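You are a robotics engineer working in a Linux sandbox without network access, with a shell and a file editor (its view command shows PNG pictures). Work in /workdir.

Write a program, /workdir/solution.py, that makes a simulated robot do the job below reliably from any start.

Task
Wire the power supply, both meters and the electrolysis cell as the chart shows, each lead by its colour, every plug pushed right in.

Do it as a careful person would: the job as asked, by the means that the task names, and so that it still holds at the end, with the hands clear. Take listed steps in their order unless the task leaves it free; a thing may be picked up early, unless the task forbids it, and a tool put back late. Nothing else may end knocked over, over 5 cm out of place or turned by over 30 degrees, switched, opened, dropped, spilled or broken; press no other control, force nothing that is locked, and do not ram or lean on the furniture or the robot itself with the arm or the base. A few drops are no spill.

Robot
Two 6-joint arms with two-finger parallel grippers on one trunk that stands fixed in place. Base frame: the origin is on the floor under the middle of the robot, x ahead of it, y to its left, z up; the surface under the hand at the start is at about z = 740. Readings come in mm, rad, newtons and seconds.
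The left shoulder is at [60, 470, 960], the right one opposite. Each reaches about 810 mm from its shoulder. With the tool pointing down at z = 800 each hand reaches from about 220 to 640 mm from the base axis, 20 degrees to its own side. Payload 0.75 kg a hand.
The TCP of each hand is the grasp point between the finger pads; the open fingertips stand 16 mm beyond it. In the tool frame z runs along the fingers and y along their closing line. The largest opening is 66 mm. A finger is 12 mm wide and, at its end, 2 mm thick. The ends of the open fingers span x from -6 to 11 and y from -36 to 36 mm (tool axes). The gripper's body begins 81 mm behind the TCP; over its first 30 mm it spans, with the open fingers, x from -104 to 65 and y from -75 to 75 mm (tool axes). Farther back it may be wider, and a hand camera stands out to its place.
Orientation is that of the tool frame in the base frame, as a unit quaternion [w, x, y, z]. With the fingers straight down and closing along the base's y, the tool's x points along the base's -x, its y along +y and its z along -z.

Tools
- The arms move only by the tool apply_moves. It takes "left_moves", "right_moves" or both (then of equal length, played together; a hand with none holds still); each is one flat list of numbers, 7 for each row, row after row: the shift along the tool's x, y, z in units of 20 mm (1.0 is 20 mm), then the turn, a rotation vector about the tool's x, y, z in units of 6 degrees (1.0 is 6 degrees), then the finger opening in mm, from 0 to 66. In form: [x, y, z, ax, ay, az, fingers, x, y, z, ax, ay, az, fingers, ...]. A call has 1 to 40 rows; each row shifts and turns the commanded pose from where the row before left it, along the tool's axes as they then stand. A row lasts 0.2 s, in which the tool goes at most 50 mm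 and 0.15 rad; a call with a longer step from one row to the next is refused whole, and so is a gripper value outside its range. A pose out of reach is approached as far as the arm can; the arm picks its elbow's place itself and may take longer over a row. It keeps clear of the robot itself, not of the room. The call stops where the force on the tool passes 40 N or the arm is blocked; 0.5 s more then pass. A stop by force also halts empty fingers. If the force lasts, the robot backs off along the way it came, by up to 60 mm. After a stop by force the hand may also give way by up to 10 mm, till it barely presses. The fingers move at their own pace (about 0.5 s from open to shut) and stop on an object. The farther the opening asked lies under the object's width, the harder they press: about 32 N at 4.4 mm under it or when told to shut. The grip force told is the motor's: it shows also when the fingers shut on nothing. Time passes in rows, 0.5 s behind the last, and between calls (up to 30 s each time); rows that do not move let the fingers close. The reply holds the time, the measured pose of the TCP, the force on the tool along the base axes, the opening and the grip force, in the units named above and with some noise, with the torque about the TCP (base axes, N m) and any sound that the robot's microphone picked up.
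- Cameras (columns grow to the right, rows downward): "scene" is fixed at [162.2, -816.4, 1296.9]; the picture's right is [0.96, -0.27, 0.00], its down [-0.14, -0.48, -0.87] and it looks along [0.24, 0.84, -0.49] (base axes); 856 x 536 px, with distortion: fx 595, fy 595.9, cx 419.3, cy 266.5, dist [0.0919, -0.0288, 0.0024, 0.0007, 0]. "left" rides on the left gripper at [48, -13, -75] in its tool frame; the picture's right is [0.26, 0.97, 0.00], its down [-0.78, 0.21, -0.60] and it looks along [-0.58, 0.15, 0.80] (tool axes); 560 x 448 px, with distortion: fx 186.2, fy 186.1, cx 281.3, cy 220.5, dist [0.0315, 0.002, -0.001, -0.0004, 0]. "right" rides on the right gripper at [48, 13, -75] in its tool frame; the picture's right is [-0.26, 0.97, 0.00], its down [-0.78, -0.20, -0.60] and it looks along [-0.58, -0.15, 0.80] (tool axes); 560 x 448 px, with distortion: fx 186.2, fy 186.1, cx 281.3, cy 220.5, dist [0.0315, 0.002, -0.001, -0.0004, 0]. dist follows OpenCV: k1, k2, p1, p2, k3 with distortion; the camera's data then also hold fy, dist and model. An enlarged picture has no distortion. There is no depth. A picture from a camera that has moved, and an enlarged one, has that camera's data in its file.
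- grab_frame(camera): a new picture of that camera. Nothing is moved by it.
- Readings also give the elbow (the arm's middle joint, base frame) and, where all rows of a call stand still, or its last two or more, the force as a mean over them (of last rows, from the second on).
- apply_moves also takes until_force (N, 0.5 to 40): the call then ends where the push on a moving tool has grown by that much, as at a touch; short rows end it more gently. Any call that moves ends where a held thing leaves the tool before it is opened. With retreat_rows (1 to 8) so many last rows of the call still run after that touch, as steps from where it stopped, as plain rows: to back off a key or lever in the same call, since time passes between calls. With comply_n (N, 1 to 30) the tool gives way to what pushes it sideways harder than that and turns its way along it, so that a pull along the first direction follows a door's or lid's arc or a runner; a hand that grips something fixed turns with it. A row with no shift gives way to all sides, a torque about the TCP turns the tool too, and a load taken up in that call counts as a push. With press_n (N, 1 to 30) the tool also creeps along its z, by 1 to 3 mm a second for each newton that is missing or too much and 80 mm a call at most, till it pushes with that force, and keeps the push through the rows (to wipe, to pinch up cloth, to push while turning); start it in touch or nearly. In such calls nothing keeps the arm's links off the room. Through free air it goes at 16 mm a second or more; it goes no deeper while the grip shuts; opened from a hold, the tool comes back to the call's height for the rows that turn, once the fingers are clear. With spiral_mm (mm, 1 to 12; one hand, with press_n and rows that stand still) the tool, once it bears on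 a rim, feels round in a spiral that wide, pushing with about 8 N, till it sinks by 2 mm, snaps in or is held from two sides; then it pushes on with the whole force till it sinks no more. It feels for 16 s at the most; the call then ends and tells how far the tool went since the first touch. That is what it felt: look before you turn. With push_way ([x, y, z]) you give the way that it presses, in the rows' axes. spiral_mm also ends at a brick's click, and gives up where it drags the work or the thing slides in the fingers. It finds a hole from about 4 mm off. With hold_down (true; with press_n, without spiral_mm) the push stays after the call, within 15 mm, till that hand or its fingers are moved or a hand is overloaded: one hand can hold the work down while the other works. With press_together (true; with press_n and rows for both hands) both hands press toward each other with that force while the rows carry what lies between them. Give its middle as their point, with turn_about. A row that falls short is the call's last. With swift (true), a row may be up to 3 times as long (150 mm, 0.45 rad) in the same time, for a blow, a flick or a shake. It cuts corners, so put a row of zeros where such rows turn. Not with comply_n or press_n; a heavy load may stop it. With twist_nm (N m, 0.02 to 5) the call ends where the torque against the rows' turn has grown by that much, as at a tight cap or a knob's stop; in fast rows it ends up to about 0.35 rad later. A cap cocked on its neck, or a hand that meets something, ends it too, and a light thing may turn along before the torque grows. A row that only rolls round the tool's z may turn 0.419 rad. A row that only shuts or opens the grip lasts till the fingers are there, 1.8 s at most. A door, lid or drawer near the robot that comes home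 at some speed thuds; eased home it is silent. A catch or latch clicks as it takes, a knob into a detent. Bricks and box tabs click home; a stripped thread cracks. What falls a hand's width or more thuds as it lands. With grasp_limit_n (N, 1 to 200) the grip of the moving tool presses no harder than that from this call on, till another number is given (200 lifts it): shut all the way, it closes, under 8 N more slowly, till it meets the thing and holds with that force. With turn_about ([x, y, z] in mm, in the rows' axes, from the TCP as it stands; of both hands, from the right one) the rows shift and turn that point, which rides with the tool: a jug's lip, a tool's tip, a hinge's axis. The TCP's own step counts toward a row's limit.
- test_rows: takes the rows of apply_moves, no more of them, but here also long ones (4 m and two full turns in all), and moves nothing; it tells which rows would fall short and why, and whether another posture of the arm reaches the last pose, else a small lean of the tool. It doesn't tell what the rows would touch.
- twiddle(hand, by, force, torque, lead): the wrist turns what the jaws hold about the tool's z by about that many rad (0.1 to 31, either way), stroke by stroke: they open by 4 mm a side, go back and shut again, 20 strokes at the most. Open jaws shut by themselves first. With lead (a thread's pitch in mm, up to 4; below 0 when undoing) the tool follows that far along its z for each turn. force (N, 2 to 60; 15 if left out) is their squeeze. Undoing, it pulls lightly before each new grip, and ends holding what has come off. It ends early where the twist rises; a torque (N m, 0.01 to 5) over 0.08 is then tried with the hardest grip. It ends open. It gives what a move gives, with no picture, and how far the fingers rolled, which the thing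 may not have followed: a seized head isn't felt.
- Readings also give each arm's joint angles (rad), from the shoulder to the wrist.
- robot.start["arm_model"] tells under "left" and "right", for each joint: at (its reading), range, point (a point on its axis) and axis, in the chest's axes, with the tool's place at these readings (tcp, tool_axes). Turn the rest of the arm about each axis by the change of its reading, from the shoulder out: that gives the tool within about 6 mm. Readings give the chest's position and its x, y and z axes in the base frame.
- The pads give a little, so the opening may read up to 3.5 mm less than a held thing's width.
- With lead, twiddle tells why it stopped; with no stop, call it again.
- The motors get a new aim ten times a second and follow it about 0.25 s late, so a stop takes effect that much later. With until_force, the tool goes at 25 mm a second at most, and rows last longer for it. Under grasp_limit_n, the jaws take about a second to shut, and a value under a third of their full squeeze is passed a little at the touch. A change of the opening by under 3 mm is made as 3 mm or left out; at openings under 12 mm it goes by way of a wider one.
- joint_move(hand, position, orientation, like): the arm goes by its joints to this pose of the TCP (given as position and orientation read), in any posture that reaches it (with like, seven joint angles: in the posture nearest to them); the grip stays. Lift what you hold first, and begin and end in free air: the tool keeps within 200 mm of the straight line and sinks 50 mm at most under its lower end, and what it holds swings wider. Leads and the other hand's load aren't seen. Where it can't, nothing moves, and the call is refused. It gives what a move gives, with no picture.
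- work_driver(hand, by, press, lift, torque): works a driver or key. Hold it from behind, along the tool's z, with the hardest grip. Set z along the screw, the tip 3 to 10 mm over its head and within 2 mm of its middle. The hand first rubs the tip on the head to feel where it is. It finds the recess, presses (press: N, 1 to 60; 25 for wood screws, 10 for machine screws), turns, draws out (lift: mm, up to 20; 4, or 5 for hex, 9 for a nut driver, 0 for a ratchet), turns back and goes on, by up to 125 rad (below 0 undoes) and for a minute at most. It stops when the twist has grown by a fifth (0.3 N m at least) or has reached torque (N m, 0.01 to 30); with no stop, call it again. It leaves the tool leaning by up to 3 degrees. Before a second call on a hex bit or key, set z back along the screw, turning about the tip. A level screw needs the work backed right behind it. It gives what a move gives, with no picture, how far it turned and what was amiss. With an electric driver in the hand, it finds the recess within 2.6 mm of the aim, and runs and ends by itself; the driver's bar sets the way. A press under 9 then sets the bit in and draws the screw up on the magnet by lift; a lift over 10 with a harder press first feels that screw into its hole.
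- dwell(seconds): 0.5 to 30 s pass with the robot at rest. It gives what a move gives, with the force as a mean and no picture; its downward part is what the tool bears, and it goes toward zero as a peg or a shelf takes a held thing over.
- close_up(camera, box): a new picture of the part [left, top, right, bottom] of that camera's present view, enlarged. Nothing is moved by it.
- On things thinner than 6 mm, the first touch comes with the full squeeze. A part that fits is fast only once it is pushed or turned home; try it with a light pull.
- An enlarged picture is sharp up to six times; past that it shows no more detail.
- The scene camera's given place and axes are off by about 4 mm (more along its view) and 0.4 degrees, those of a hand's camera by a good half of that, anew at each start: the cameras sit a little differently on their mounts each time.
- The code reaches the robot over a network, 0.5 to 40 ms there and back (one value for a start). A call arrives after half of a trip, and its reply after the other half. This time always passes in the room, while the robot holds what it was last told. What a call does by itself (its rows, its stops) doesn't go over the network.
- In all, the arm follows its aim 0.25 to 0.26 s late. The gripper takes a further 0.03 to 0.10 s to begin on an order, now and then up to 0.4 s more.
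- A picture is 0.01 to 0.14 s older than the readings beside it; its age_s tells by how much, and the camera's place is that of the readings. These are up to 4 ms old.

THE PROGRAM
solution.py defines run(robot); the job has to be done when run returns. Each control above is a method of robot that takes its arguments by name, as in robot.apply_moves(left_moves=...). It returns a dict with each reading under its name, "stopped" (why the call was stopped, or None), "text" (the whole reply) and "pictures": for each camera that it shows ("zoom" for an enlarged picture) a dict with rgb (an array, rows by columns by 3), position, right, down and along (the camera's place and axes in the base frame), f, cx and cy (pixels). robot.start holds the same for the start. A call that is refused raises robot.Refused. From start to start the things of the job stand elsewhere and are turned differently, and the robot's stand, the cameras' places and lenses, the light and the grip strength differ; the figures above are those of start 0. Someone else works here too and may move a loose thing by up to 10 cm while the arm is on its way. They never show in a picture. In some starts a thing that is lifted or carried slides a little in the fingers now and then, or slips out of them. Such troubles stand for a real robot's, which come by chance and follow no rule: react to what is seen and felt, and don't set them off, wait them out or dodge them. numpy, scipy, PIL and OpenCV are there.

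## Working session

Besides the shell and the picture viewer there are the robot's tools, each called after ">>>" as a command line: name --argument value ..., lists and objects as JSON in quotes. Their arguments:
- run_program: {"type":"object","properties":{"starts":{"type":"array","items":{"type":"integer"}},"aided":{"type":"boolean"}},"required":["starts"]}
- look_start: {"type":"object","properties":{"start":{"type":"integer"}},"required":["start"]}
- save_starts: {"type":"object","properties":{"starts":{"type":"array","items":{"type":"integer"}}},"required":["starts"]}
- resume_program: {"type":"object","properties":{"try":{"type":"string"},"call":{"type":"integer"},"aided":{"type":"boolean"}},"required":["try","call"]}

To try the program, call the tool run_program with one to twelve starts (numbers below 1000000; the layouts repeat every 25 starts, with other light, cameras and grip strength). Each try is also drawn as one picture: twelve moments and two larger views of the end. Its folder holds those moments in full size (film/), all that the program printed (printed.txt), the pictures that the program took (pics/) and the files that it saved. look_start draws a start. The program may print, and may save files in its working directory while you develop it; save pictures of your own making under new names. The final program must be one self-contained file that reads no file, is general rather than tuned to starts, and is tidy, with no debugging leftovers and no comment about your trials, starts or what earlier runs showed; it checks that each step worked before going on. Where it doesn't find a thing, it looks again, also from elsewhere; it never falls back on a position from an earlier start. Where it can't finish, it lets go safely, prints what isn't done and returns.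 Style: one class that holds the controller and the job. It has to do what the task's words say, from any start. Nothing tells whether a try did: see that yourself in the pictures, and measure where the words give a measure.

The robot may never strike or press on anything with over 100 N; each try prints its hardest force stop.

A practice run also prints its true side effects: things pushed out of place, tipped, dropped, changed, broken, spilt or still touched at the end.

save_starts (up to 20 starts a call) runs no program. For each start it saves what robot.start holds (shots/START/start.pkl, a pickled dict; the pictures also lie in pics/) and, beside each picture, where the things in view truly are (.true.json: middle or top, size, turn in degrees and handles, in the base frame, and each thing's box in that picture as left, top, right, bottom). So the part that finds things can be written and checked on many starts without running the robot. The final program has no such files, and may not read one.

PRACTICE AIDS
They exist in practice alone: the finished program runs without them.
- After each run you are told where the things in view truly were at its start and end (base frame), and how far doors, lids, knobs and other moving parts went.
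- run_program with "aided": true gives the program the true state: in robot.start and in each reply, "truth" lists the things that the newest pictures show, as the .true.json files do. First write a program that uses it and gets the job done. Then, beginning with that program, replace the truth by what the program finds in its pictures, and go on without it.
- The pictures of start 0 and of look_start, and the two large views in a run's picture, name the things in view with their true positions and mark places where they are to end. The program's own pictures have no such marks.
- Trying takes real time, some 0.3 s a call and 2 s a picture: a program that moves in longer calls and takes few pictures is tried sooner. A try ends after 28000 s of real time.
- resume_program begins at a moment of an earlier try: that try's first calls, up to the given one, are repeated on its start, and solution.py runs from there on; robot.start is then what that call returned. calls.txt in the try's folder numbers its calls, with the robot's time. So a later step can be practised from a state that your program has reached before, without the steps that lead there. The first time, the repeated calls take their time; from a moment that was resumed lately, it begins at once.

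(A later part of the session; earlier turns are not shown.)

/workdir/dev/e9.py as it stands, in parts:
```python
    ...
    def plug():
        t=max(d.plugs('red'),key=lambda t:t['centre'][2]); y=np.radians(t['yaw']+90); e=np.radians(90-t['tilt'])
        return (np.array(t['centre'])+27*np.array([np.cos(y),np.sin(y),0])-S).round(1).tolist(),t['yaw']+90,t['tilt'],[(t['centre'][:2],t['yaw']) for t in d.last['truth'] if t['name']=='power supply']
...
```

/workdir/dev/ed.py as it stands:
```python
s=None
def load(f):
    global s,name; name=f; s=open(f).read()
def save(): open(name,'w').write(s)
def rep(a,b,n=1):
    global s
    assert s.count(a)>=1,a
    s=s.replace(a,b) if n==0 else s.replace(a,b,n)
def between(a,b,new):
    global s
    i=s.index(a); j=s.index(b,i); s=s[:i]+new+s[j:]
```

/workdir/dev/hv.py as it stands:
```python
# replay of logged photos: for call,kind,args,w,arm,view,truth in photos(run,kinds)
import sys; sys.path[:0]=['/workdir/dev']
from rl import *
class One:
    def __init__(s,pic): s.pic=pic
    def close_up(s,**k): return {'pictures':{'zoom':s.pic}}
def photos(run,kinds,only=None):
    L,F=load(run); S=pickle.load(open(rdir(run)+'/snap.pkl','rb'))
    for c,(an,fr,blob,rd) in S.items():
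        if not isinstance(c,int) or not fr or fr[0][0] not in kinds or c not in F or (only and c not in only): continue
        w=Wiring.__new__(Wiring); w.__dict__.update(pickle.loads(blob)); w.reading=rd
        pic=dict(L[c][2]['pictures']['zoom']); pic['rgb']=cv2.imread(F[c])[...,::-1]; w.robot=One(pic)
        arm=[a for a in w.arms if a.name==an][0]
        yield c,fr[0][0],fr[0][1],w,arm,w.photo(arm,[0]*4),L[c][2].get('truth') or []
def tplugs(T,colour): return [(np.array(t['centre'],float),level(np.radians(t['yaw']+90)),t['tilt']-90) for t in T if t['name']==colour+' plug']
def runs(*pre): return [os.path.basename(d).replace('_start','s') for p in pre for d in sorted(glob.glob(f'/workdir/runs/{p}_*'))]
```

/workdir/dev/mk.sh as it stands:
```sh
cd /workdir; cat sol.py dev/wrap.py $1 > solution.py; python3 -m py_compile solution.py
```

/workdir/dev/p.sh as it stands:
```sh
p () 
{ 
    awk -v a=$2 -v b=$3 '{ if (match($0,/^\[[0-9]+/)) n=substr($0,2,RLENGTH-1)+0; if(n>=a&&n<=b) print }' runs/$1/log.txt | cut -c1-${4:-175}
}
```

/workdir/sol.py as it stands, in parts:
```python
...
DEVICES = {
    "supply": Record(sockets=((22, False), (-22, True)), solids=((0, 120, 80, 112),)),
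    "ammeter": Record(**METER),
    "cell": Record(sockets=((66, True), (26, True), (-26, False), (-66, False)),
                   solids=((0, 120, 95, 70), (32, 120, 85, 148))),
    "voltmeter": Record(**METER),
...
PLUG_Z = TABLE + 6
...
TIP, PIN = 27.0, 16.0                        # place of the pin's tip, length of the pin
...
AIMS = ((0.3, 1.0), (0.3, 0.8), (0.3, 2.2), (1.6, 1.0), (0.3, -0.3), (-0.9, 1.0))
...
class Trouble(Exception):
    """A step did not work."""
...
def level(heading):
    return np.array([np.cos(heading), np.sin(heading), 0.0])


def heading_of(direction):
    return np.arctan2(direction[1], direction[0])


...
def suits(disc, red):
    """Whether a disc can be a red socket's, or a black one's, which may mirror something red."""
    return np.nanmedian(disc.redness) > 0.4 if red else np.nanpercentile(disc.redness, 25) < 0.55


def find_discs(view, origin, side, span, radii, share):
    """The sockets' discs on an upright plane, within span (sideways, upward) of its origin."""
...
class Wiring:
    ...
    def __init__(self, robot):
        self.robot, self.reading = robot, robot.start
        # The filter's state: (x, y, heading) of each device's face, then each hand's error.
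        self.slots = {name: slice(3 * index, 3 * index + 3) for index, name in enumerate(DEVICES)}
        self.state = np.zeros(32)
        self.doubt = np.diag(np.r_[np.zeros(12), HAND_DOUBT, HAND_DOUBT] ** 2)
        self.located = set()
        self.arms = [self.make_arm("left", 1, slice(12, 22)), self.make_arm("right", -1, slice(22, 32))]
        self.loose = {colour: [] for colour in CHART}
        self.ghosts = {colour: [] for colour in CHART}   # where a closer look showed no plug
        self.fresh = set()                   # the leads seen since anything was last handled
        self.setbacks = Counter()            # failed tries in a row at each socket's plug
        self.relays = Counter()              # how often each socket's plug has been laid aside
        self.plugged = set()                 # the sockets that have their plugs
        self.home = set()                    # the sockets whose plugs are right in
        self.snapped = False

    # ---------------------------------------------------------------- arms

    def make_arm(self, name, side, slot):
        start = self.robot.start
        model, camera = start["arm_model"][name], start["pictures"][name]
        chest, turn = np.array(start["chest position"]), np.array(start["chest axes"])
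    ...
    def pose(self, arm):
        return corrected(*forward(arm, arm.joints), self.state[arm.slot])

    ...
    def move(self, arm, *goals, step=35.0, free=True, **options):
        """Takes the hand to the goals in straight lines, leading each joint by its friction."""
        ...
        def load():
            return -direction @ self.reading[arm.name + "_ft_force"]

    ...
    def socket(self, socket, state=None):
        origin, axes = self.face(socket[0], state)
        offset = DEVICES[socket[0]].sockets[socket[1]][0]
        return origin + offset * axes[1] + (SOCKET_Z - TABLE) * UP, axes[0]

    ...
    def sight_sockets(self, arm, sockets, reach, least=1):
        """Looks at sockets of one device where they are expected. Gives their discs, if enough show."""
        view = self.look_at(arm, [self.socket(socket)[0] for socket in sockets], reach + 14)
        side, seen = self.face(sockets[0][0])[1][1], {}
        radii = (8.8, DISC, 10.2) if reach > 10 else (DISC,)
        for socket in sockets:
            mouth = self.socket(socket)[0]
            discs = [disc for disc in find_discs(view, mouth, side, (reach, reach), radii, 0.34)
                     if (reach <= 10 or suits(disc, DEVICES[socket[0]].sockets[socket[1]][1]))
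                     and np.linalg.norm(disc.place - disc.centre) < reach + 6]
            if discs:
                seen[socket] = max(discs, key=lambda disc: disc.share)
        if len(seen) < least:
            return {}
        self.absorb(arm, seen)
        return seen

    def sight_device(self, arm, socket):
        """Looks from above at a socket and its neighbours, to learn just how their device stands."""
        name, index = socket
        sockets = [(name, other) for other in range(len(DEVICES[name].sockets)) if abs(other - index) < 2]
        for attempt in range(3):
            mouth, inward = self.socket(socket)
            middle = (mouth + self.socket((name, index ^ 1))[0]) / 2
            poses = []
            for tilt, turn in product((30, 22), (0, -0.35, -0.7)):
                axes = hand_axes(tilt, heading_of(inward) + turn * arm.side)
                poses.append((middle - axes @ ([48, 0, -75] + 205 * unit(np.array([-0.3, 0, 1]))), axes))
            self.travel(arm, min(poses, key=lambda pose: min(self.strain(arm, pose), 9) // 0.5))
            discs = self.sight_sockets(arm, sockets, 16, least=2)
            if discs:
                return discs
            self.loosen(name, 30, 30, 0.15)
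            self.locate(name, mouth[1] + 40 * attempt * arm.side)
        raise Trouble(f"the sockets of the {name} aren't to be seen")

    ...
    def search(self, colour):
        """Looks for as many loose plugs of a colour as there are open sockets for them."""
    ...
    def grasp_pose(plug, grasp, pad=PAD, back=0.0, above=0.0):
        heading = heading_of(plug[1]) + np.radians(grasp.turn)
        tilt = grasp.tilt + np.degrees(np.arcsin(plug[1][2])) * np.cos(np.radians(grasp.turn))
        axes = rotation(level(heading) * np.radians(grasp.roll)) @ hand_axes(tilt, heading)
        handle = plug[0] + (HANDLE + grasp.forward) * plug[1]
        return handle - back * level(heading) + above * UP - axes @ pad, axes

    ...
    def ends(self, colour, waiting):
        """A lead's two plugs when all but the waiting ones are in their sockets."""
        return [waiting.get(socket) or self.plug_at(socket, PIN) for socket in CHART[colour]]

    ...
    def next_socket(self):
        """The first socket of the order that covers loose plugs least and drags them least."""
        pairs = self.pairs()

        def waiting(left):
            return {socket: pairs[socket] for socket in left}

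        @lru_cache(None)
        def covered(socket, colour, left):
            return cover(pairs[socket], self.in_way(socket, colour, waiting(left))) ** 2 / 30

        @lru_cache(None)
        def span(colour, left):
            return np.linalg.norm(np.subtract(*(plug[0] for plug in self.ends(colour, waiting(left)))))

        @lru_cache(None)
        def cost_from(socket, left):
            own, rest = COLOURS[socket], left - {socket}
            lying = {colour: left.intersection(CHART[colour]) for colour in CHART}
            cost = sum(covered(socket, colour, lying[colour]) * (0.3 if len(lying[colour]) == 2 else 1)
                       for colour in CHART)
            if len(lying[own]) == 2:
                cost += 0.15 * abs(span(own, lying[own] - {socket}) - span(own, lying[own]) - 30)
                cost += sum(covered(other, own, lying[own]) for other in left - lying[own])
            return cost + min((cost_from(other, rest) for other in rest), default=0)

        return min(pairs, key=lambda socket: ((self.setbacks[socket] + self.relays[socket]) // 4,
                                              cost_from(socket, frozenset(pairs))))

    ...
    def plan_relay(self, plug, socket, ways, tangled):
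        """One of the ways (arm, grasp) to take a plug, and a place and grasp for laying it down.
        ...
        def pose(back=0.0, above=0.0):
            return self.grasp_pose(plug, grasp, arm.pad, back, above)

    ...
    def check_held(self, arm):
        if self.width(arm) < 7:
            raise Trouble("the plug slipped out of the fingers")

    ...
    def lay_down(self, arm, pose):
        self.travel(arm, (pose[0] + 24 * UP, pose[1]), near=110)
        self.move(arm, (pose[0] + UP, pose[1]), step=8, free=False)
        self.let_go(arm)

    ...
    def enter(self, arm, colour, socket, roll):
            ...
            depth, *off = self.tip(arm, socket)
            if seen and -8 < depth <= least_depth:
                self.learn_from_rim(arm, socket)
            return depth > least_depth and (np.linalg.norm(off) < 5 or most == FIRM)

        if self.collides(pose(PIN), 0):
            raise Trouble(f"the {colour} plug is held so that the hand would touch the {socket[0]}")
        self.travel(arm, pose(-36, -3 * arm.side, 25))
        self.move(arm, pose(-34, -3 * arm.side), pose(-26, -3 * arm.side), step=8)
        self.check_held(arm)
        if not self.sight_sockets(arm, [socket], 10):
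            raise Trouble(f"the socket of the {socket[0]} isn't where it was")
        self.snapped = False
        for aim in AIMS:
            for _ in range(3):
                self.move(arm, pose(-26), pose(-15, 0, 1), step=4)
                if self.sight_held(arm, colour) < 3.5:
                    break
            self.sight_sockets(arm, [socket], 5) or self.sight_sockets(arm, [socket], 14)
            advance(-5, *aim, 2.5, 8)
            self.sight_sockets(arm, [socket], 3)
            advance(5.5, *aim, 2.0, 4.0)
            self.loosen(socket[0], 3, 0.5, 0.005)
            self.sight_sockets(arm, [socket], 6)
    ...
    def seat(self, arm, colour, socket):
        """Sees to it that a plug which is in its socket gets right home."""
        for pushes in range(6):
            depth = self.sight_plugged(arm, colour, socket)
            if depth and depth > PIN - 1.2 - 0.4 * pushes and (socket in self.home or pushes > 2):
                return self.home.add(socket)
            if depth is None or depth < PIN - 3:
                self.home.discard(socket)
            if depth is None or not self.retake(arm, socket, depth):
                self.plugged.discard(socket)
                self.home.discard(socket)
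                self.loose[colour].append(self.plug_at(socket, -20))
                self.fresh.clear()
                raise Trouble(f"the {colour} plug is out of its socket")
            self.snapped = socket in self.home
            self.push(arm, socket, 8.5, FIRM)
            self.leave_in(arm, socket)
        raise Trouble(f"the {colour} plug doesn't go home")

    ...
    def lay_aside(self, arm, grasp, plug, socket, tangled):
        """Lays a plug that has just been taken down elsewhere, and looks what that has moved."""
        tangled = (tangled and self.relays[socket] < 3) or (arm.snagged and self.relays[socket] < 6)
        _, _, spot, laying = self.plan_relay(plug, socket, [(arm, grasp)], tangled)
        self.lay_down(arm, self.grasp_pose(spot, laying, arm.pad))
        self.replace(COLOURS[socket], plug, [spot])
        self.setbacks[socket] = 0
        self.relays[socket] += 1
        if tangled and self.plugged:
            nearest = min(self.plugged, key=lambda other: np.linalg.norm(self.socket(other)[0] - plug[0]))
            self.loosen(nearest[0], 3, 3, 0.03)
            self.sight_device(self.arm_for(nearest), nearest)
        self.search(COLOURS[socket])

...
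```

View /workdir/v/m.png

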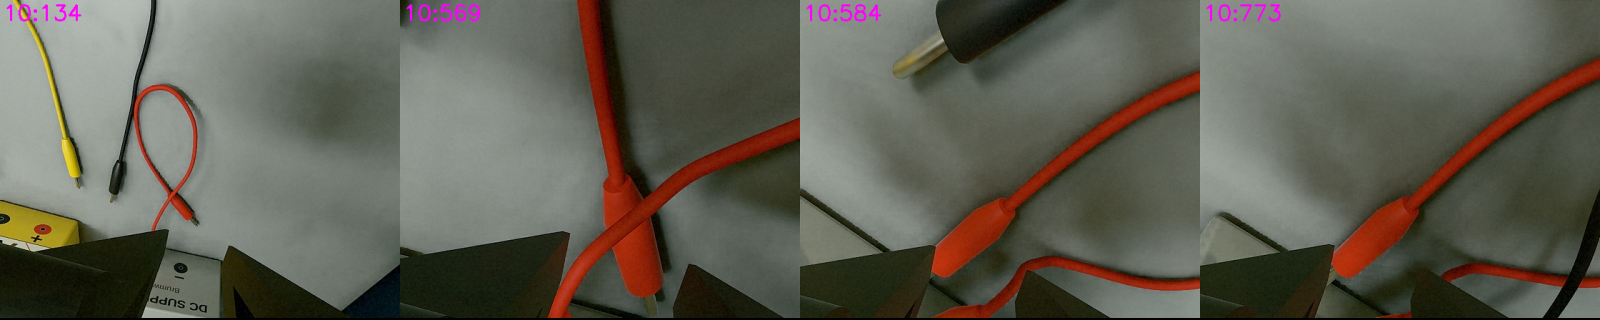

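```bash
cd /workdir && . dev/p.sh; p 029_start2 84 112 150; echo; p 029_start2 238 275 150; echo; p 029_start5 82 100 150
```

```text
[84 119s] sight_sockets [('sup', 0, 0.54)] moved [0.4 0.1 0. ] hand [-0.1 -0.1  0.1] now [468.4 364.6   3.6] true [472.1 370.8] 4
[85 120s] play tip [ 6.5  0.1 -0.1] h4.3 F [-4.0, -1.2, 1.8] w 10.4 true [449.0, 391.0, 776.0] h5 p-3 true [472.1 370.8] 4
[86 122s] play tip [8.8 0.2 0. ] h3.5 F [-4.3, 0.4, 0.6] w 10.4 true [451.0, 391.0, 776.0] h5 p-3 true [472.1 370.8] 4
[87 124s] play tip [10.2  0.2 -0.3] h2.9 F [-5.7, -0.2, 2.6] w 10.4 true [453.0, 391.0, 776.0] h4 p-3 true [472.1 370.8] 4
[88 125s] play tip [10.9  0.1 -0.8] h3.3 F [-12.3, 1.5, 4.6] w 10.4 true [453.0, 391.0, 776.0] h4 p-2 true [472.1 370.8] 4
[89 126s] play tip [10.8  0.  -1.2] h3.3 F [0.2, -0.1, 1.2] w 10.4 true [453.0, 391.0, 775.0] h5 p-1 true [472.1 370.8] 4
[89 126s] push light('supply', 0) calls 5 snapped False
[90 126s] sight_sockets [('sup', 0, 0.46)] moved [ 0.3  0.1 -0. ] hand [-0. -0. -0.] now [468.7 364.9   3.5] true [472.1 370.8] 4
[91 128s] play tip [11.5  0.1 -1.1] h3.7 F [-10.8, 0.8, 2.4] w 10.4 true [454.0, 391.0, 776.0] h5 p-1 true [472.1 370.8] 4
[92 129s] play tip [11.9  0.3 -1. ] h3.1 F [-13.1, 0.4, 0.0] w 10.4 true [454.0, 392.0, 776.0] h4 p-1 true [472.1 370.8] 4
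[93 131s] play tip [12.   0.3 -1.2] h3.2 F [-10.8, -0.3, 1.2] w 10.4 true [454.0, 391.0, 776.0] h4 p-2 true [472.1 370.8] 4
[94 132s] play tip [12.2  0.4 -1. ] h3.2 F [-12.2, -0.2, -1.9] w 10.4 true [455.0, 392.0, 776.0] h4 p-2 true [472.1 370.8] 4
[95 134s] play tip [14.5  3.  -0.3] h3.2 F [-13.1, 0.4, 0.9] w 10.4 true [456.0, 394.0, 776.0] h4 p-3 true [473.1 372.9] 3
[96 135s] play tip [15.9  4.  -0.2] h1.4 F [-11.4, -0.1, 1.9] w 10.4 true [457.0, 396.0, 776.0] h2 p-3 true [474.  374.9] 2
[97 137s] play tip [17.9  6.1  0.6] h0.6 F [-12.2, 0.1, -5.1] w 10.4 true [459.0, 399.0, 776.0] h1 p-3 true [475. 377.] 1
[98 138s] play tip [23.2 11.2  1.2] h-0.8 F [-8.7, 2.6, -5.4] w 10.4 true [464.0, 404.0, 777.0] h-1 p-3 true [479.  383.1] -2
   STOPPED 105 stopped in row 5 (left hand): the force on the tool passed its limit at 40 
[106 150s] push ('supply', 0) calls 16 snapped False
[107 150s] sight_sockets NONE [('supply', 0)] moved [0. 0. 0.] hand [0. 0. 0.] now [489.2 373.3  -0. ] true [486. 379.] 0
[107 150s] enter black ('supply', 0) roll 0 tip [12.   0.5  0.1]
[108 151s] play tip [12.4  1.7 -0.3] h-1.2 F [3.1, -0.6, -0.4] w 23.6 true [470.0, 401.0, 775.0] h1 p1 true [486. 379.] 0
[111 156s] sight_sockets [('sup', 0, 0.72), ('sup', 1, 1.0)] moved [-6.5 -0.8 -1. ] hand [0.2 0.1 0.3] now [482.8 372.5  -1. ] true [486. 379.] 0
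[112 156s] sight_plugged black ('supply', 0) depth 10.5 true [470.0, 401.0, 775.0] h1 p1

[238 315s] play tip [ 8.4  0.2 -0.2] h6.9 F [-3.7, -0.5, -2.0] w 10.4 true [451.0, -164.0, 776.0] h7 p-1 true [ 475.3 -184.3] 6
[239 316s] play tip [10.   1.2  0.3] h6.5 F [-5.8, -1.9, -2.1] w 10.4 true [452.0, -162.0, 777.0] h7 p-1 true [ 476.3 -183.3] 6
[240 317s] play tip [10.1  2.4  0.5] h6.3 F [0.8, 1.0, -3.2] w 10.4 true [452.0, -161.0, 776.0] h6 p-3 true [ 476.2 -182.2] 5
[240 317s] push light('voltmeter', 0) calls 4 snapped False
[241 317s] sight_sockets [('vol', 0, 0.39)] moved [ 1.6  0.9 -0.1] hand [ 0.1 -0.2 -0.5] now [ 474.6 -187.7    5.4] true [ 476.2 -182.2] 5
[242 319s] play tip [14.3 -2.8  0.1] h5.1 F [-2.2, -0.2, -1.8] w 10.4 true [458.0, -162.0, 777.0] h5 p-3 true [ 481.2 -183.2] 5
[243 321s] play tip [17.1 -0.1  0.9] h5.1 F [-4.0, -0.2, -0.9] w 10.4 true [460.0, -159.0, 777.0] h5 p-4 true [ 483.1 -180.1] 3
[244 322s] play tip [20.1  1.9  0.4] h3.0 F [-4.9, 0.8, -1.2] w 10.4 true [463.0, -155.0, 777.0] h3 p-4 true [ 485. -178.] 1
[245 324s] play tip [21.8  2.7  0.1] h1.3 F [-10.1, -4.0, 2.2] w 10.4 true [465.0, -154.0, 777.0] h1 p-4 true [ 486. -177.] 0
[246 326s] play tip [23.8  2.8  0.1] h1.1 F [-11.2, -3.9, 2.4] w 10.4 true [467.0, -153.0, 777.0] h1 p-5 true [ 486. -177.] 0
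[247 327s] play tip [25.2  2.7 -0.6] h0.2 F [-11.2, -3.9, 4.1] w 10.4 true [468.0, -153.0, 776.0] h0 p-4 true [ 486. -177.] 0
[248 329s] play tip [25.2  2.6 -0.6] h0.4 F [-11.4, -3.5, -0.6] w 10.4 true [468.0, -153.0, 776.0] h0 p-4 true [ 486. -177.] 0
[249 330s] play tip [25.3  2.6 -0.7] h0.0 F [-14.2, -2.9, 1.6] w 10.4 true [468.0, -153.0, 776.0] h0 p-4 true [ 486. -177.] 0
[250 332s] play tip [25.8  2.5 -1.1] h0.3 F [-15.8, -3.6, 3.0] w 10.8 true [469.0, -153.0, 776.0] h0 p-3 true [ 486. -177.] 0
[251 333s] play tip [26.2  2.4 -1.3] h0.0 F [-17.2, -1.8, 1.5] w 10.8 true [469.0, -153.0, 776.0] h0 p-3 true [ 486. -177.] 0
[252 335s] play tip [26.6  2.3 -1.1] h1.0 F [-18.9, -2.8, 0.6] w 10.8 true [469.0, -153.0, 776.0] h1 p-3 true [ 486. -177.] 0
[253 336s] play tip [27.9  2.3  0.1] h0.5 F [-16.8, -1.2, -1.0] w 10.8 true [469.0, -153.0, 777.0] h0 p-4 true [ 486. -177.] 0
[256 340s] push ('voltmeter', 0) calls 15 snapped False
[257 340s] sight_sockets NONE [('voltmeter', 0)] moved [0. 0. 0.] hand [0. 0. 0.] now [ 500.7 -183.4    0. ] true [ 486. -177.] 0
[257 340s] enter green ('voltmeter', 0) roll 0 tip [12.   0.2  3.8]
[258 342s] play tip [12.1  1.4  3.7] h-0.5 F [-1.4, 0.2, 0.3] w 23.6 true [469.0, -152.0, 775.0] h-1 p1 true [ 485. -177.] 0
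[261 346s] sight_sockets NONE [('voltmeter', 0), ('voltmeter', 1)] moved [0. 0. 0.] hand [0. 0. 0.] now [ 500.7 -183.4    0. ] true [ 485. -177.] 0
[265 349s] survey_from right sup 482.9,374.1,-0.8 amm 482.1,183.0,0.5 cel 484.7,-7.2,0.3 vol 500.7,-183.2,0.3 t[ 2.3  0.5 -2.2] w[-1.4 -3.2  2.4] s2.1
[269 354s] survey_from right sup 483.2,374.0,-0.9 amm 483.0,182.1,0.2 cel 485.2,-7.7,0.1 vol 500.7,-183.3,0.2 t[ 1.3  0.9 -1.8] w[-1.4 -3.3  1.9] s2.3
[273 358s] survey_from right sup 483.2,374.0,-0.9 amm 483.2,182.3,0.2 cel 485.4,-7.7,0.2 vol 481.0,-182.1,0.9 t[ 1.3  0.9 -1.8] w[-1.9 -2.8  2.3] s2.1
[273 358s] locate voltmeter sup 483.2,374.0,-0.9 amm 483.2,182.3,0.2 cel 485.4,-7.7,0.2 vol 481.0,-182.1,0.9
[275 363s] sight_sockets [('vol', 0, 0.75), ('vol', 1, 1.0)] moved [ 0.8 -0.   0.2] hand [-0.4  0.1 -1. ] now [ 481.9 -182.1    1. ] true [ 485. -177.

[82 112s] play tip [ 7.1  0.2 -1. ] h-2.4 F [-6.9, 4.5, 0.1] w 10.8 true [454.0, -18.0, 776.0] h-2 p-1 true [475.1 -43.9] -3
[83 114s] play tip [ 7.6  0.  -1.1] h-2.4 F [-5.5, 1.4, 2.0] w 10.8 true [455.0, -18.0, 776.0] h-2 p-1 true [475.1 -43.9] -3
[84 115s] play tip [11.3  0.1 -0.6] h-2.7 F [-4.1, -2.3, -1.7] w 10.8 true [459.0, -17.0, 776.0] h-2 p-1 true [475.1 -43.9] -3
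[85 117s] play tip [11.4 -0.2 -0.8] h-2.5 F [-11.5, 10.9, -0.9] w 10.8 true [459.0, -17.0, 776.0] h-2 p-2 true [475.1 -43.9] -3
[86 118s] play tip [11.1  0.2 -0.5] h-2.3 F [-5.7, 9.4, -2.0] w 10.8 true [459.0, -18.0, 776.0] h-2 p-2 true [475.1 -43.9] -3
[86 118s] push light('cell', 1) calls 5 snapped False
[87 118s] sight_sockets [('cel', 1, 0.43)] moved [-0.3  0.1  0. ] hand [ 0. -0. -0.] now [476.2 -39.8  -2.4] true [475.1 -43.9] -3
[88 120s] play tip [12.4 -0.1 -1. ] h-2.4 F [-9.7, 6.2, 1.6] w 10.8 true [459.0, -18.0, 776.0] h-2 p-2 true [475.1 -43.9] -3
[89 121s] play tip [14.  -0.5 -1.4] h-2.3 F [-8.5, 0.9, 1.3] w 10.8 true [461.0, -18.0, 775.0] h-1 p-1 true [475.1 -43.9] -3
[90 123s] play tip [18.4  3.8 -1.5] h-2.0 F [-9.7, 5.3, 1.0] w 10.8 true [465.0, -14.0, 775.0] h-2 p-1 true [479.2 -39.8] -5
[91 124s] play tip [18.6  3.6 -1.4] h-0.7 F [-10.6, 4.9, 0.5] w 10.8 true [465.0, -15.0, 776.0] h-2 p-1 true [479.1 -40.8] -4
[92 126s] play tip [18.9  3.5 -1.5] h-0.2 F [-14.2, 10.4, -5.1] w 10.8 true [466.0, -15.0, 775.0] h-1 p-1 true [479.1 -40.8] -4
[93 127s] play tip [19.1  3.5 -1.8] h-0.3 F [-9.3, -1.8, -1.0] w 10.8 true [466.0, -15.0, 775.0] h-1 p-1 true [479.1 -40.8] -4
[94 129s] play tip [19.4  3.7 -2. ] h-0.2 F [-7.6, -9.2, -0.6] w 10.8 true [466.0, -15.0, 775.0] h-1 p-1 true [479.1 -40.8] -4
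   STOPPED 95 stopped in row 5 (left hand): the arm was blocked; the commanded pose is no
[95 130s] play tip [20.6  2.7 -0.7] h-0.5 F [-6.3, 10.7, -2.0] w 10.8 true [467.0, -16.0, 775.0] h-1 p-1 true [481.1 -42.9] -3
   STOPPED 96 stopped in row 5 (left hand): the arm was blocked; the commanded pose is no
[96 132s] play tip [21.9  0.6  1.9] h0.2 F [-7.3, 9.4, -5.3] w 10.8 true [467.0, -18.0, 777.0] h0 p-3 true [482.  -43.9] -2
   STOPPED 97 stopped in row 6 (left hand): the arm was blocked; the commanded pose is no
[97 133s] play tip [23.6  1.2  0.5] h0.2 F [-6.4, 11.6, -1.3] w 10.8 true [468.0, -18.0, 776.0] h0 p-2 true [483.  -43.9] -2
   STOPPED 98 stopped in row 5 (left hand): the arm was blocked; the commanded pose is no
[98 135s] play tip [23.8  1.2 -0.4] h0.1 F [-7.2, 12.1, -1.2] w 10.8 true [468.0, -18.0, 775.0] h0 p0 true [483.  -43.9] -2
[99 136s] play tip [23.6  1.  -0.2] h0.2 F [4.2, -6.6, 1.3] w 10.4 true [468.0, -18.0, 775.0] h1 p-1 true [483.  -43.9] -2
[99 136s] push ('cell', 1) calls 12 snapped False
[100 136s] sight_sockets [('cel', 1, 0.46)] moved [-2.6  1.   0.1] hand [-0.1 -0.1  0.9] now [486.3 -39.3   0.1] true [483.  -43.9] -2
[100 136s] enter green ('cell', 1) roll 0 tip [14.5 -0.6  0.7]
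```

```bash
cd /workdir && . dev/p.sh; p 029_start10 84 100 150; grep "sight_plugged red ('supply'" runs/029_start10/log.txt; python3 - <<'E'
import pickle,numpy as np,glob
L=pickle.load(open('/workdir/runs/029_start10/log.pkl','rb'))
last=None
for i,(n,k,o) in enumerate(L):
    T=o.get('truth') or []
    r=[t for t in T if t['name']=='red plug' and t['centre'][2]>770 and abs(t['centre'][1]-242)<8 and t['centre'][0]>505]; s=[t for t in T if t['name']=='power supply']
    if r and s and i>88:
        cur=(r[0]['centre'],r[0]['yaw'],r[0]['tilt'],s[0]['centre'],s[0]['yaw'])
        if cur!=last: print(i,cur)
        last=cur
print(r, s); print(L[92][2]['text'][-600:])
E
```

```text
[84 114s] play tip [ 8.1 -0.6  0.6] h2.0 F [-4.7, 1.0, 1.2] w 10.6 true [514.0, 236.0, 775.0] h2 p0 true [530.  258.9] 2
[85 115s] play tip [ 9.3 -0.3  0.4] h2.3 F [-10.0, 3.2, 2.4] w 10.6 true [515.0, 236.0, 775.0] h3 p0 true [530.  258.9] 2
[86 117s] play tip [10.1 -0.8  0.7] h2.1 F [-11.5, 2.5, 4.5] w 10.6 true [515.0, 236.0, 775.0] h3 p0 true [530.  258.9] 2
[87 118s] play tip [ 9.9 -0.5  0.4] h2.3 F [-2.4, 0.1, 2.1] w 10.6 true [515.0, 236.0, 775.0] h3 p0 true [530.  258.9] 2
[87 118s] push light('supply', 1) calls 4 snapped False
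[88 118s] sight_sockets [('sup', 1, 0.5)] moved [-0.1 -0.2 -0. ] hand [ 0.  0. -0.] now [532.3 257.6   2.1] true [530.  258.9] 2
[89 119s] play tip [10.5 -0.6  0.3] h2.4 F [-12.0, 2.6, 3.6] w 10.6 true [516.0, 236.0, 775.0] h3 p0 true [530.  258.9] 2
[90 121s] play tip [12.9 -0.5  0.4] h1.8 F [-10.3, 1.7, 3.1] w 10.6 true [518.0, 236.0, 775.0] h2 p0 true [530.  258.9] 2
   TEXT 91 ['heard: snap']
[91 122s] play tip [15.2 -0.7  0.4] h1.9 F [-11.6, 3.3, 2.7] w 10.6 true [520.0, 236.0, 775.0] h2 p0 true [530.  258.9] 2
[92 124s] play tip [15.4 -1.1 -0.3] h1.1 F [-19.5, 2.6, 6.5] w 10.6 true [520.0, 236.0, 775.0] h2 p0 true [530.  258.9] 2
[93 125s] play tip [15.1 -0.7 -0.4] h1.3 F [-3.7, 1.4, 1.0] w 10.6 true [520.0, 236.0, 775.0] h2 p1 true [530.  258.9] 2
[93 125s] push ('supply', 1) calls 5 snapped True
[93 125s] enter red ('supply', 1) roll 0 tip [15.2 -0.5 -0.4]
[94 126s] play tip [15.2 -0.7 -0.2] h1.3 F [-3.1, 1.6, 0.1] w 23.6 true [520.0, 236.0, 775.0] h2 p1 true [530.  258.9] 2
[97 131s] sight_sockets [('sup', 0, 1.0), ('sup', 1, 0.76)] moved [ 1.1 -1.   0.8] hand [-0.1  0.1 -0.8] now [533.7 256.7   2.1] true [530.  258.9] 2
[98 131s] sight_plugged red ('supply', 1) depth 15.9 true [520.0, 236.0, 775.0] h2 p1
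[100 134s] search red calls 2 [460.7 264.1 745.9] h51.6 p-0.1 true [460.0, 267.0, 746.0] h52 p0
[98 131s] sight_plugged red ('supply', 1) depth 15.9 true [520.0, 236.0, 775.0] h2 p1
[902 1255s] sight_plugged red ('supply', 1) depth 14.8 true [516.0, 240.0, 775.0] h1 p-1
89 ([516.0, 236.0, 775.0], -87.0, 90, [590.0, 261.0, 796.0], -88.0)
90 ([518.0, 236.0, 775.0], -88.0, 90, [590.0, 261.0, 796.0], -88.0)
91 ([520.0, 236.0, 775.0], -88.0, 90, [590.0, 261.0, 796.0], -88.0)
93 ([520.0, 236.0, 775.0], -88.0, 91, [590.0, 261.0, 796.0], -88.0)
140 ([520.0, 236.0, 775.0], -88.0, 90, [590.0, 261.0, 796.0], -88.0)
141 ([520.0, 236.0, 775.0], -88.0, 91, [590.0, 261.0, 796.0], -88.0)
143 ([520.0, 237.0, 775.0], -88.0, 91, [590.0, 261.0, 796.0], -88.0)
145 ([520.0, 237.0, 774.0], -89.0, 92, [590.0, 261.0, 796.0], -88.0)
152 ([520.0, 236.0, 775.0], -87.0, 90, [590.0, 261.0, 796.0], -88.0)
571 ([520.0, 235.0, 775.0], -83.0, 90, [590.0, 261.0, 796.0], -88.0)
572 ([520.0, 235.0, 775.0], -83.0, 91, [590.0, 261.0, 796.0], -88.0)
573 ([520.0, 235.0, 774.0], -83.0, 93, [590.0, 261.0, 796.0], -88.0)
576 ([520.0, 235.0, 774.0], -83.0, 92, [591.0, 261.0, 796.0], -88.0)
581 ([520.0, 236.0, 775.0], -87.0, 90, [591.0, 261.0, 796.0], -88.0)
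585 ([520.0, 237.0, 775.0], -89.0, 91, [591.0, 261.0, 796.0], -88.0)
586 ([520.0, 238.0, 775.0], -93.0, 89, [591.0, 261.0, 796.0], -88.0)
588 ([520.0, 238.0, 775.0], -92.0, 90, [591.0, 261.0, 796.0], -88.0)
589 ([520.0, 238.0, 775.0], -92.0, 91, [591.0, 261.0, 796.0], -88.0)
590 ([520.0, 238.0, 774.0], -92.0, 92, [591.0, 261.0, 796.0], -88.0)
591 ([520.0, 238.0, 775.0], -93.0, 89, [591.0, 261.0, 796.0], -88.0)
592 ([517.0, 242.0, 776.0], -95.0, 88, [589.0, 262.0, 796.0], -89.0)
593 ([517.0, 242.0, 775.0], -95.0, 89, [589.0, 262.0, 796.0], -89.0)
594 ([517.0, 242.0, 775.0], -95.0, 90, [589.0, 262.0, 796.0], -89.0)
595 ([517.0, 242.0, 775.0], -95.0, 91, [589.0, 262.0, 796.0], -89.0)
597 ([517.0, 242.0, 775.0], -95.0, 89, [589.0, 262.0, 796.0], -89.0)
598 ([517.0, 240.0, 775.0], -90.0, 90, [589.0, 262.0, 796.0], -89.0)
763 ([517.0, 240.0, 775.0], -90.0, 90, [589.0, 262.0, 796.0], -90.0)
775 ([517.0, 241.0, 775.0], -92.0, 90, [589.0, 262.0, 796.0], -90.0)
776 ([517.0, 241.0, 774.0], -92.0, 92, [589.0, 262.0, 796.0], -90.0)
777 ([517.0, 241.0, 774.0], -91.0, 94, [589.0, 262.0, 796.0], -90.0)
778 ([517.0, 241.0, 773.0], -91.0, 94, [589.0, 262.0, 796.0], -90.0)
779 ([517.0, 241.0, 773.0], -91.0, 95, [589.0, 262.0, 796.0], -90.0)
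780 ([517.0, 241.0, 773.0], -91.0, 96, [589.0, 262.0, 796.0], -90.0)
781 ([517.0, 241.0, 773.0], -91.0, 97, [589.0, 262.0, 796.0], -90.0)
782 ([517.0, 241.0, 772.0], -91.0, 98, [589.0, 262.0, 796.0], -90.0)
783 ([517.0, 241.0, 775.0], -93.0, 89, [589.0, 262.0, 796.0], -90.0)
784 ([517.0, 242.0, 776.0], -95.0, 89, [589.0, 262.0, 796.0], -90.0)
785 ([517.0, 242.0, 775.0], -94.0, 91, [589.0, 262.0, 796.0], -90.0)
786 ([517.0, 242.0, 774.0], -94.0, 91, [589.0, 262.0, 796.0], -90.0)
787 ([517.0, 242.0, 774.0], -94.0, 92, [589.0, 262.0, 796.0], -90.0)
788 ([517.0, 241.0, 775.0], -94.0, 89, [589.0, 262.0, 796.0], -90.0)
789 ([516.0, 240.0, 775.0], -90.0, 90, [589.0, 262.0, 796.0], -90.0)
794 ([516.0, 241.0, 775.0], -93.0, 90, [589.0, 262.0, 796.0], -90.0)
795 ([516.0, 241.0, 775.0], -92.0, 90, [589.0, 262.0, 796.0], -90.0)
796 ([516.0, 241.0, 774.0], -92.0, 92, [589.0, 262.0, 796.0], -90.0)
797 ([516.0, 241.0, 774.0], -91.0, 93, [589.0, 262.0, 796.0], -90.0)
798 ([516.0, 241.0, 773.0], -91.0, 94, [589.0, 262.0, 796.0], -90.0)
799 ([516.0, 241.0, 773.0], -91.0, 95, [589.0, 262.0, 796.0], -90.0)
800 ([516.0, 241.0, 773.0], -91.0, 96, [589.0, 262.0, 796.0], -90.0)
802 ([517.0, 241.0, 773.0], -91.0, 97, [589.0, 262.0, 796.0], -90.0)
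803 ([517.0, 241.0, 772.0], -91.0, 97, [589.0, 262.0, 796.0], -90.0)
804 ([516.0, 241.0, 773.0], -91.0, 96, [589.0, 262.0, 796.0], -90.0)
806 ([516.0, 240.0, 776.0], -90.0, 88, [589.0, 262.0, 796.0], -90.0)
808 ([516.0, 240.0, 775.0], -89.0, 89, [589.0, 262.0, 796.0], -90.0)
[{'name': 'red plug', 'centre': [516.0, 240.0, 775.0], 'size': [12.0, 12.0, 54.0], 'yaw': -89.0, 'tilt': 89, 'foot_top_z': [768.0, 782.0]}] []
force: 28.7
left_joint angles: [0.536, 0.682, 0.0, 1.513, -0.223, 0.798, 0.649]
left_elbow: [262.1, 350.0, 1155.1]
right_position: [296.6, -378.3, 978.9]
right_orientation: [0.096, 0.004, 0.995, 0.026]
right_ft_force: [0.4, 0.7, -0.1]
right_wrist_torque: [-0.01, 0.02, 0.02]
right_gripper_width: 66.0
right_finger_force: 0.1
right_joint angles: [0.387, -0.442, 0.0, 2.288, -0.026, 1.096, 0.403]
right_elbow: [-8.7, -498.1, 1257.0]
left joints allow a turn about the tool's z of: [3.665, -2.443]
chest position: [-0.3, 0.1, 959.9]
chest axes: [[1.0, 0.0, 0.0005], [0.0, 1.0, 0.0], [-0.0005, 0.0, 1.0]]
```

```bash
cd /workdir && grep -h "sight_plugged" runs/02[569]*/log.txt | python3 -c "
import sys,re,numpy as np
R=[(m[1],float(m[2])) for m in (re.search(r'sight_plugged (\w+) .*depth ([\d.]+)',l) for l in sys.stdin) if m]
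for c in ('red','green','blue','yellow','black'):
    v=np.sort([d for k,d in R if k==c and d>12.5]); print(c,len(v),v[:12],np.percentile(v,[25,50,75,98]))
"
```

```text
red 112 [14.3 14.3 14.4 14.4 14.6 14.6 14.8 14.8 14.9 15.  15.1 15.1] [15.6   15.8   16.    17.434]
green 111 [14.5 14.7 15.3 15.3 15.3 15.3 15.4 15.4 15.5 15.5 15.5 15.5] [15.7 16.  16.2 16.7]
blue 119 [12.6 13.3 13.3 13.4 13.5 13.7 13.9 13.9 14.1 14.8 15.  15.2] [15.65 15.9  16.05 16.9 ]
yellow 108 [14.8 15.1 15.1 15.2 15.2 15.3 15.3 15.3 15.4 15.4 15.4 15.5] [15.7 16.  16.2 16.9]
black 114 [13.6 14.1 15.  15.1 15.3 15.5 15.5 15.5 15.6 15.6 15.7 15.7] [16.025 16.3   16.5   17.1  ]
```

```bash
cd /workdir && cp sol.py dev/sol_029.py && python3 - <<'E'
import sys; sys.path.insert(0,'dev')
import ed
ed.load('sol.py')
ed.rep("depth > PIN - 1.2 - 0.4 * pushes","depth > PIN - 0.9 - 0.45 * pushes")
ed.between("        def span(colour, left):","        @lru_cache(None)\n        def cost_from","""        def span(colour, left):
            return self.ends(colour, waiting(left))[0][0][1] - self.ends(colour, waiting(left))[1][0][1]

""")
ed.rep("""                cost += 0.15 * abs(span(own, lying[own] - {socket}) - span(own, lying[own]) - 30)
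""","""                before, after = span(own, lying[own]), span(own, lying[own] - {socket})
                cost += 0.15 * abs(after - before - 30) + 0.5 * max(0, 50 - after)
""")
ed.between("            discs = [disc for disc in find_discs(view, mouth, side, (reach, reach)","        if len(seen) < least:","""            red, best = DEVICES[socket[0]].sockets[socket[1]][1], 0.0
            for disc in find_discs(view, mouth, side, (reach, reach), radii, 0.34):
                merit = disc.share - 0.02 * abs((disc.centre - mouth) @ side)
                if (merit > max(best, 0.3) and (reach <= 10 or suits(disc, red))
                        and np.linalg.norm(disc.place - disc.centre) < 1.3 * reach + 5):
                    seen[socket], best = disc, merit
""")
ed.rep("self.sight_sockets(arm, sockets, 16, least=2)","self.sight_sockets(arm, sockets, 17, least=2)")
ed.between("        self.move(arm, pose(-34, -3 * arm.side), pose(-26","            for _ in range(3):\n                self.move(arm, pose(-26), pose(-15","""        self.snapped = False
        for aim in AIMS:
            self.move(arm, pose(-34, -3 * arm.side), pose(-26, -3 * arm.side), step=8)
            self.check_held(arm)
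            if not (self.sight_sockets(arm, [socket], 10) or self.sight_sockets(arm, [socket], 16)):
                raise Trouble(f"the socket of the {socket[0]} isn't where it was")
""")
ed.between("        tangled = (tangled and self.relays[socket] < 3) or","        self.lay_down(arm, self.grasp_pose(spot, laying","""        tangled = (tangled and self.relays[socket] < 3) or (arm.snagged and self.relays[socket] < 6)
        self.snags[socket] += tangled and arm.snagged
        if arm.snagged and self.snags[socket] % 2:
            ahead = level(heading_of(plug[1]))
            spot, laying = (np.r_[plug[0][:2], PLUG_Z] - 32 * ahead, ahead), grasp
        else:
            _, _, spot, laying = self.plan_relay(plug, socket, [(arm, grasp)], tangled)
""")
ed.rep('''        """Lays a plug that has just been taken down elsewhere, and looks what that has moved."""
''','''        """Lays a plug that has just been taken down elsewhere, and looks what that has moved.

        If a cord has come up with it, it first goes straight down, so that the cord springs back.
        """
''')
ed.rep("""        self.plugged = set()   ""","""        self.snags = Counter()               # how often a cord has come up with it
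        self.plugged = set()   """)
ed.save()
E
sh dev/mk.sh; grep -n "def span" -A3 sol.py; sed -n 1,30p dev/t40.py
```

```text
1055:        def span(colour, left):
1056-            return self.ends(colour, waiting(left))[0][0][1] - self.ends(colour, waiting(left))[1][0][1]
1057-
1058-        @lru_cache(None)
from hv import *
from multiprocessing import Pool
cv2.setNumThreads(1)
C=pickle.load(open('/workdir/dev/discs.pkl','rb'))
def prep(x):
    v=Record(**vars(x['view'])); v.rgb=v.rgb.astype(np.float32); v.log=np.log(v.rgb+10); return v
def job(i):
    x=C[i]; v=prep(x); D=[d for d in find_discs(v,x['mouth'],x['side'],(x['reach'],)*2,(DISC,),float(sys.argv[2])) if np.linalg.norm(d.place-d.centre)<x['reach']+6]
    if not D: return None
    d=max(D,key=lambda d:d.share); return d.share,d.centre,d.place
def show(I,R):
    ims=[]
    for i in I:
        x=C[i]; v=prep(x); im=np.ascontiguousarray((255*(v.rgb[...,::-1]/255)**.7).astype(np.uint8)); r=R[i]
        if r:
            an=np.arange(24)*np.pi/12
            for u in project(v,r[2]+DISC*(np.outer(np.cos(an),x['side'])+np.outer(np.sin(an),UP))): cv2.circle(im,tuple(u.astype(int)),2,(255,0,255),-1)
        px=project(v,x['mouth']); W=int(22*v.focus[0]/np.linalg.norm(x['mouth']-v.position)); im=cv2.resize(cv2.getRectSubPix(im,(2*W,2*W),tuple(map(float,px))),(190,190))
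        cv2.putText(im,f"{i} {x['run'][2:]}:{x['c']} {r[0] if r else 0:.2f}",(2,14),0,.45,(0,255,255),1); ims.append(im)
    while len(ims)%8: ims.append(ims[0]*0)
    cv2.imwrite('/workdir/v/m.png',np.vstack([np.hstack(ims[i:i+8]) for i in range(0,len(ims),8)]))
if __name__=='__main__':
    R=Pool(2).map(job,range(len(C))); S=np.array([r[0] if r else 0 for r in R])
    print(len(R),'none',(S==0).sum(),'<.3',(S<.3).sum(),'median',np.median(S))
    if sys.argv[1]=='base': pickle.dump(R,open('discs0.pkl','wb'))
    else:
        B=pickle.load(open('discs0.pkl','rb')); D=np.array([r[2]-b[2] for r,b in zip(R,B) if r and b and b[0]>.45]); np.set_printoptions(precision=2); print('vs base',np.median(D,0),np.percentile(np.abs(D),90,axis=0),np.abs(D).max(0))
    show(np.argsort(S)[:32],R)
```

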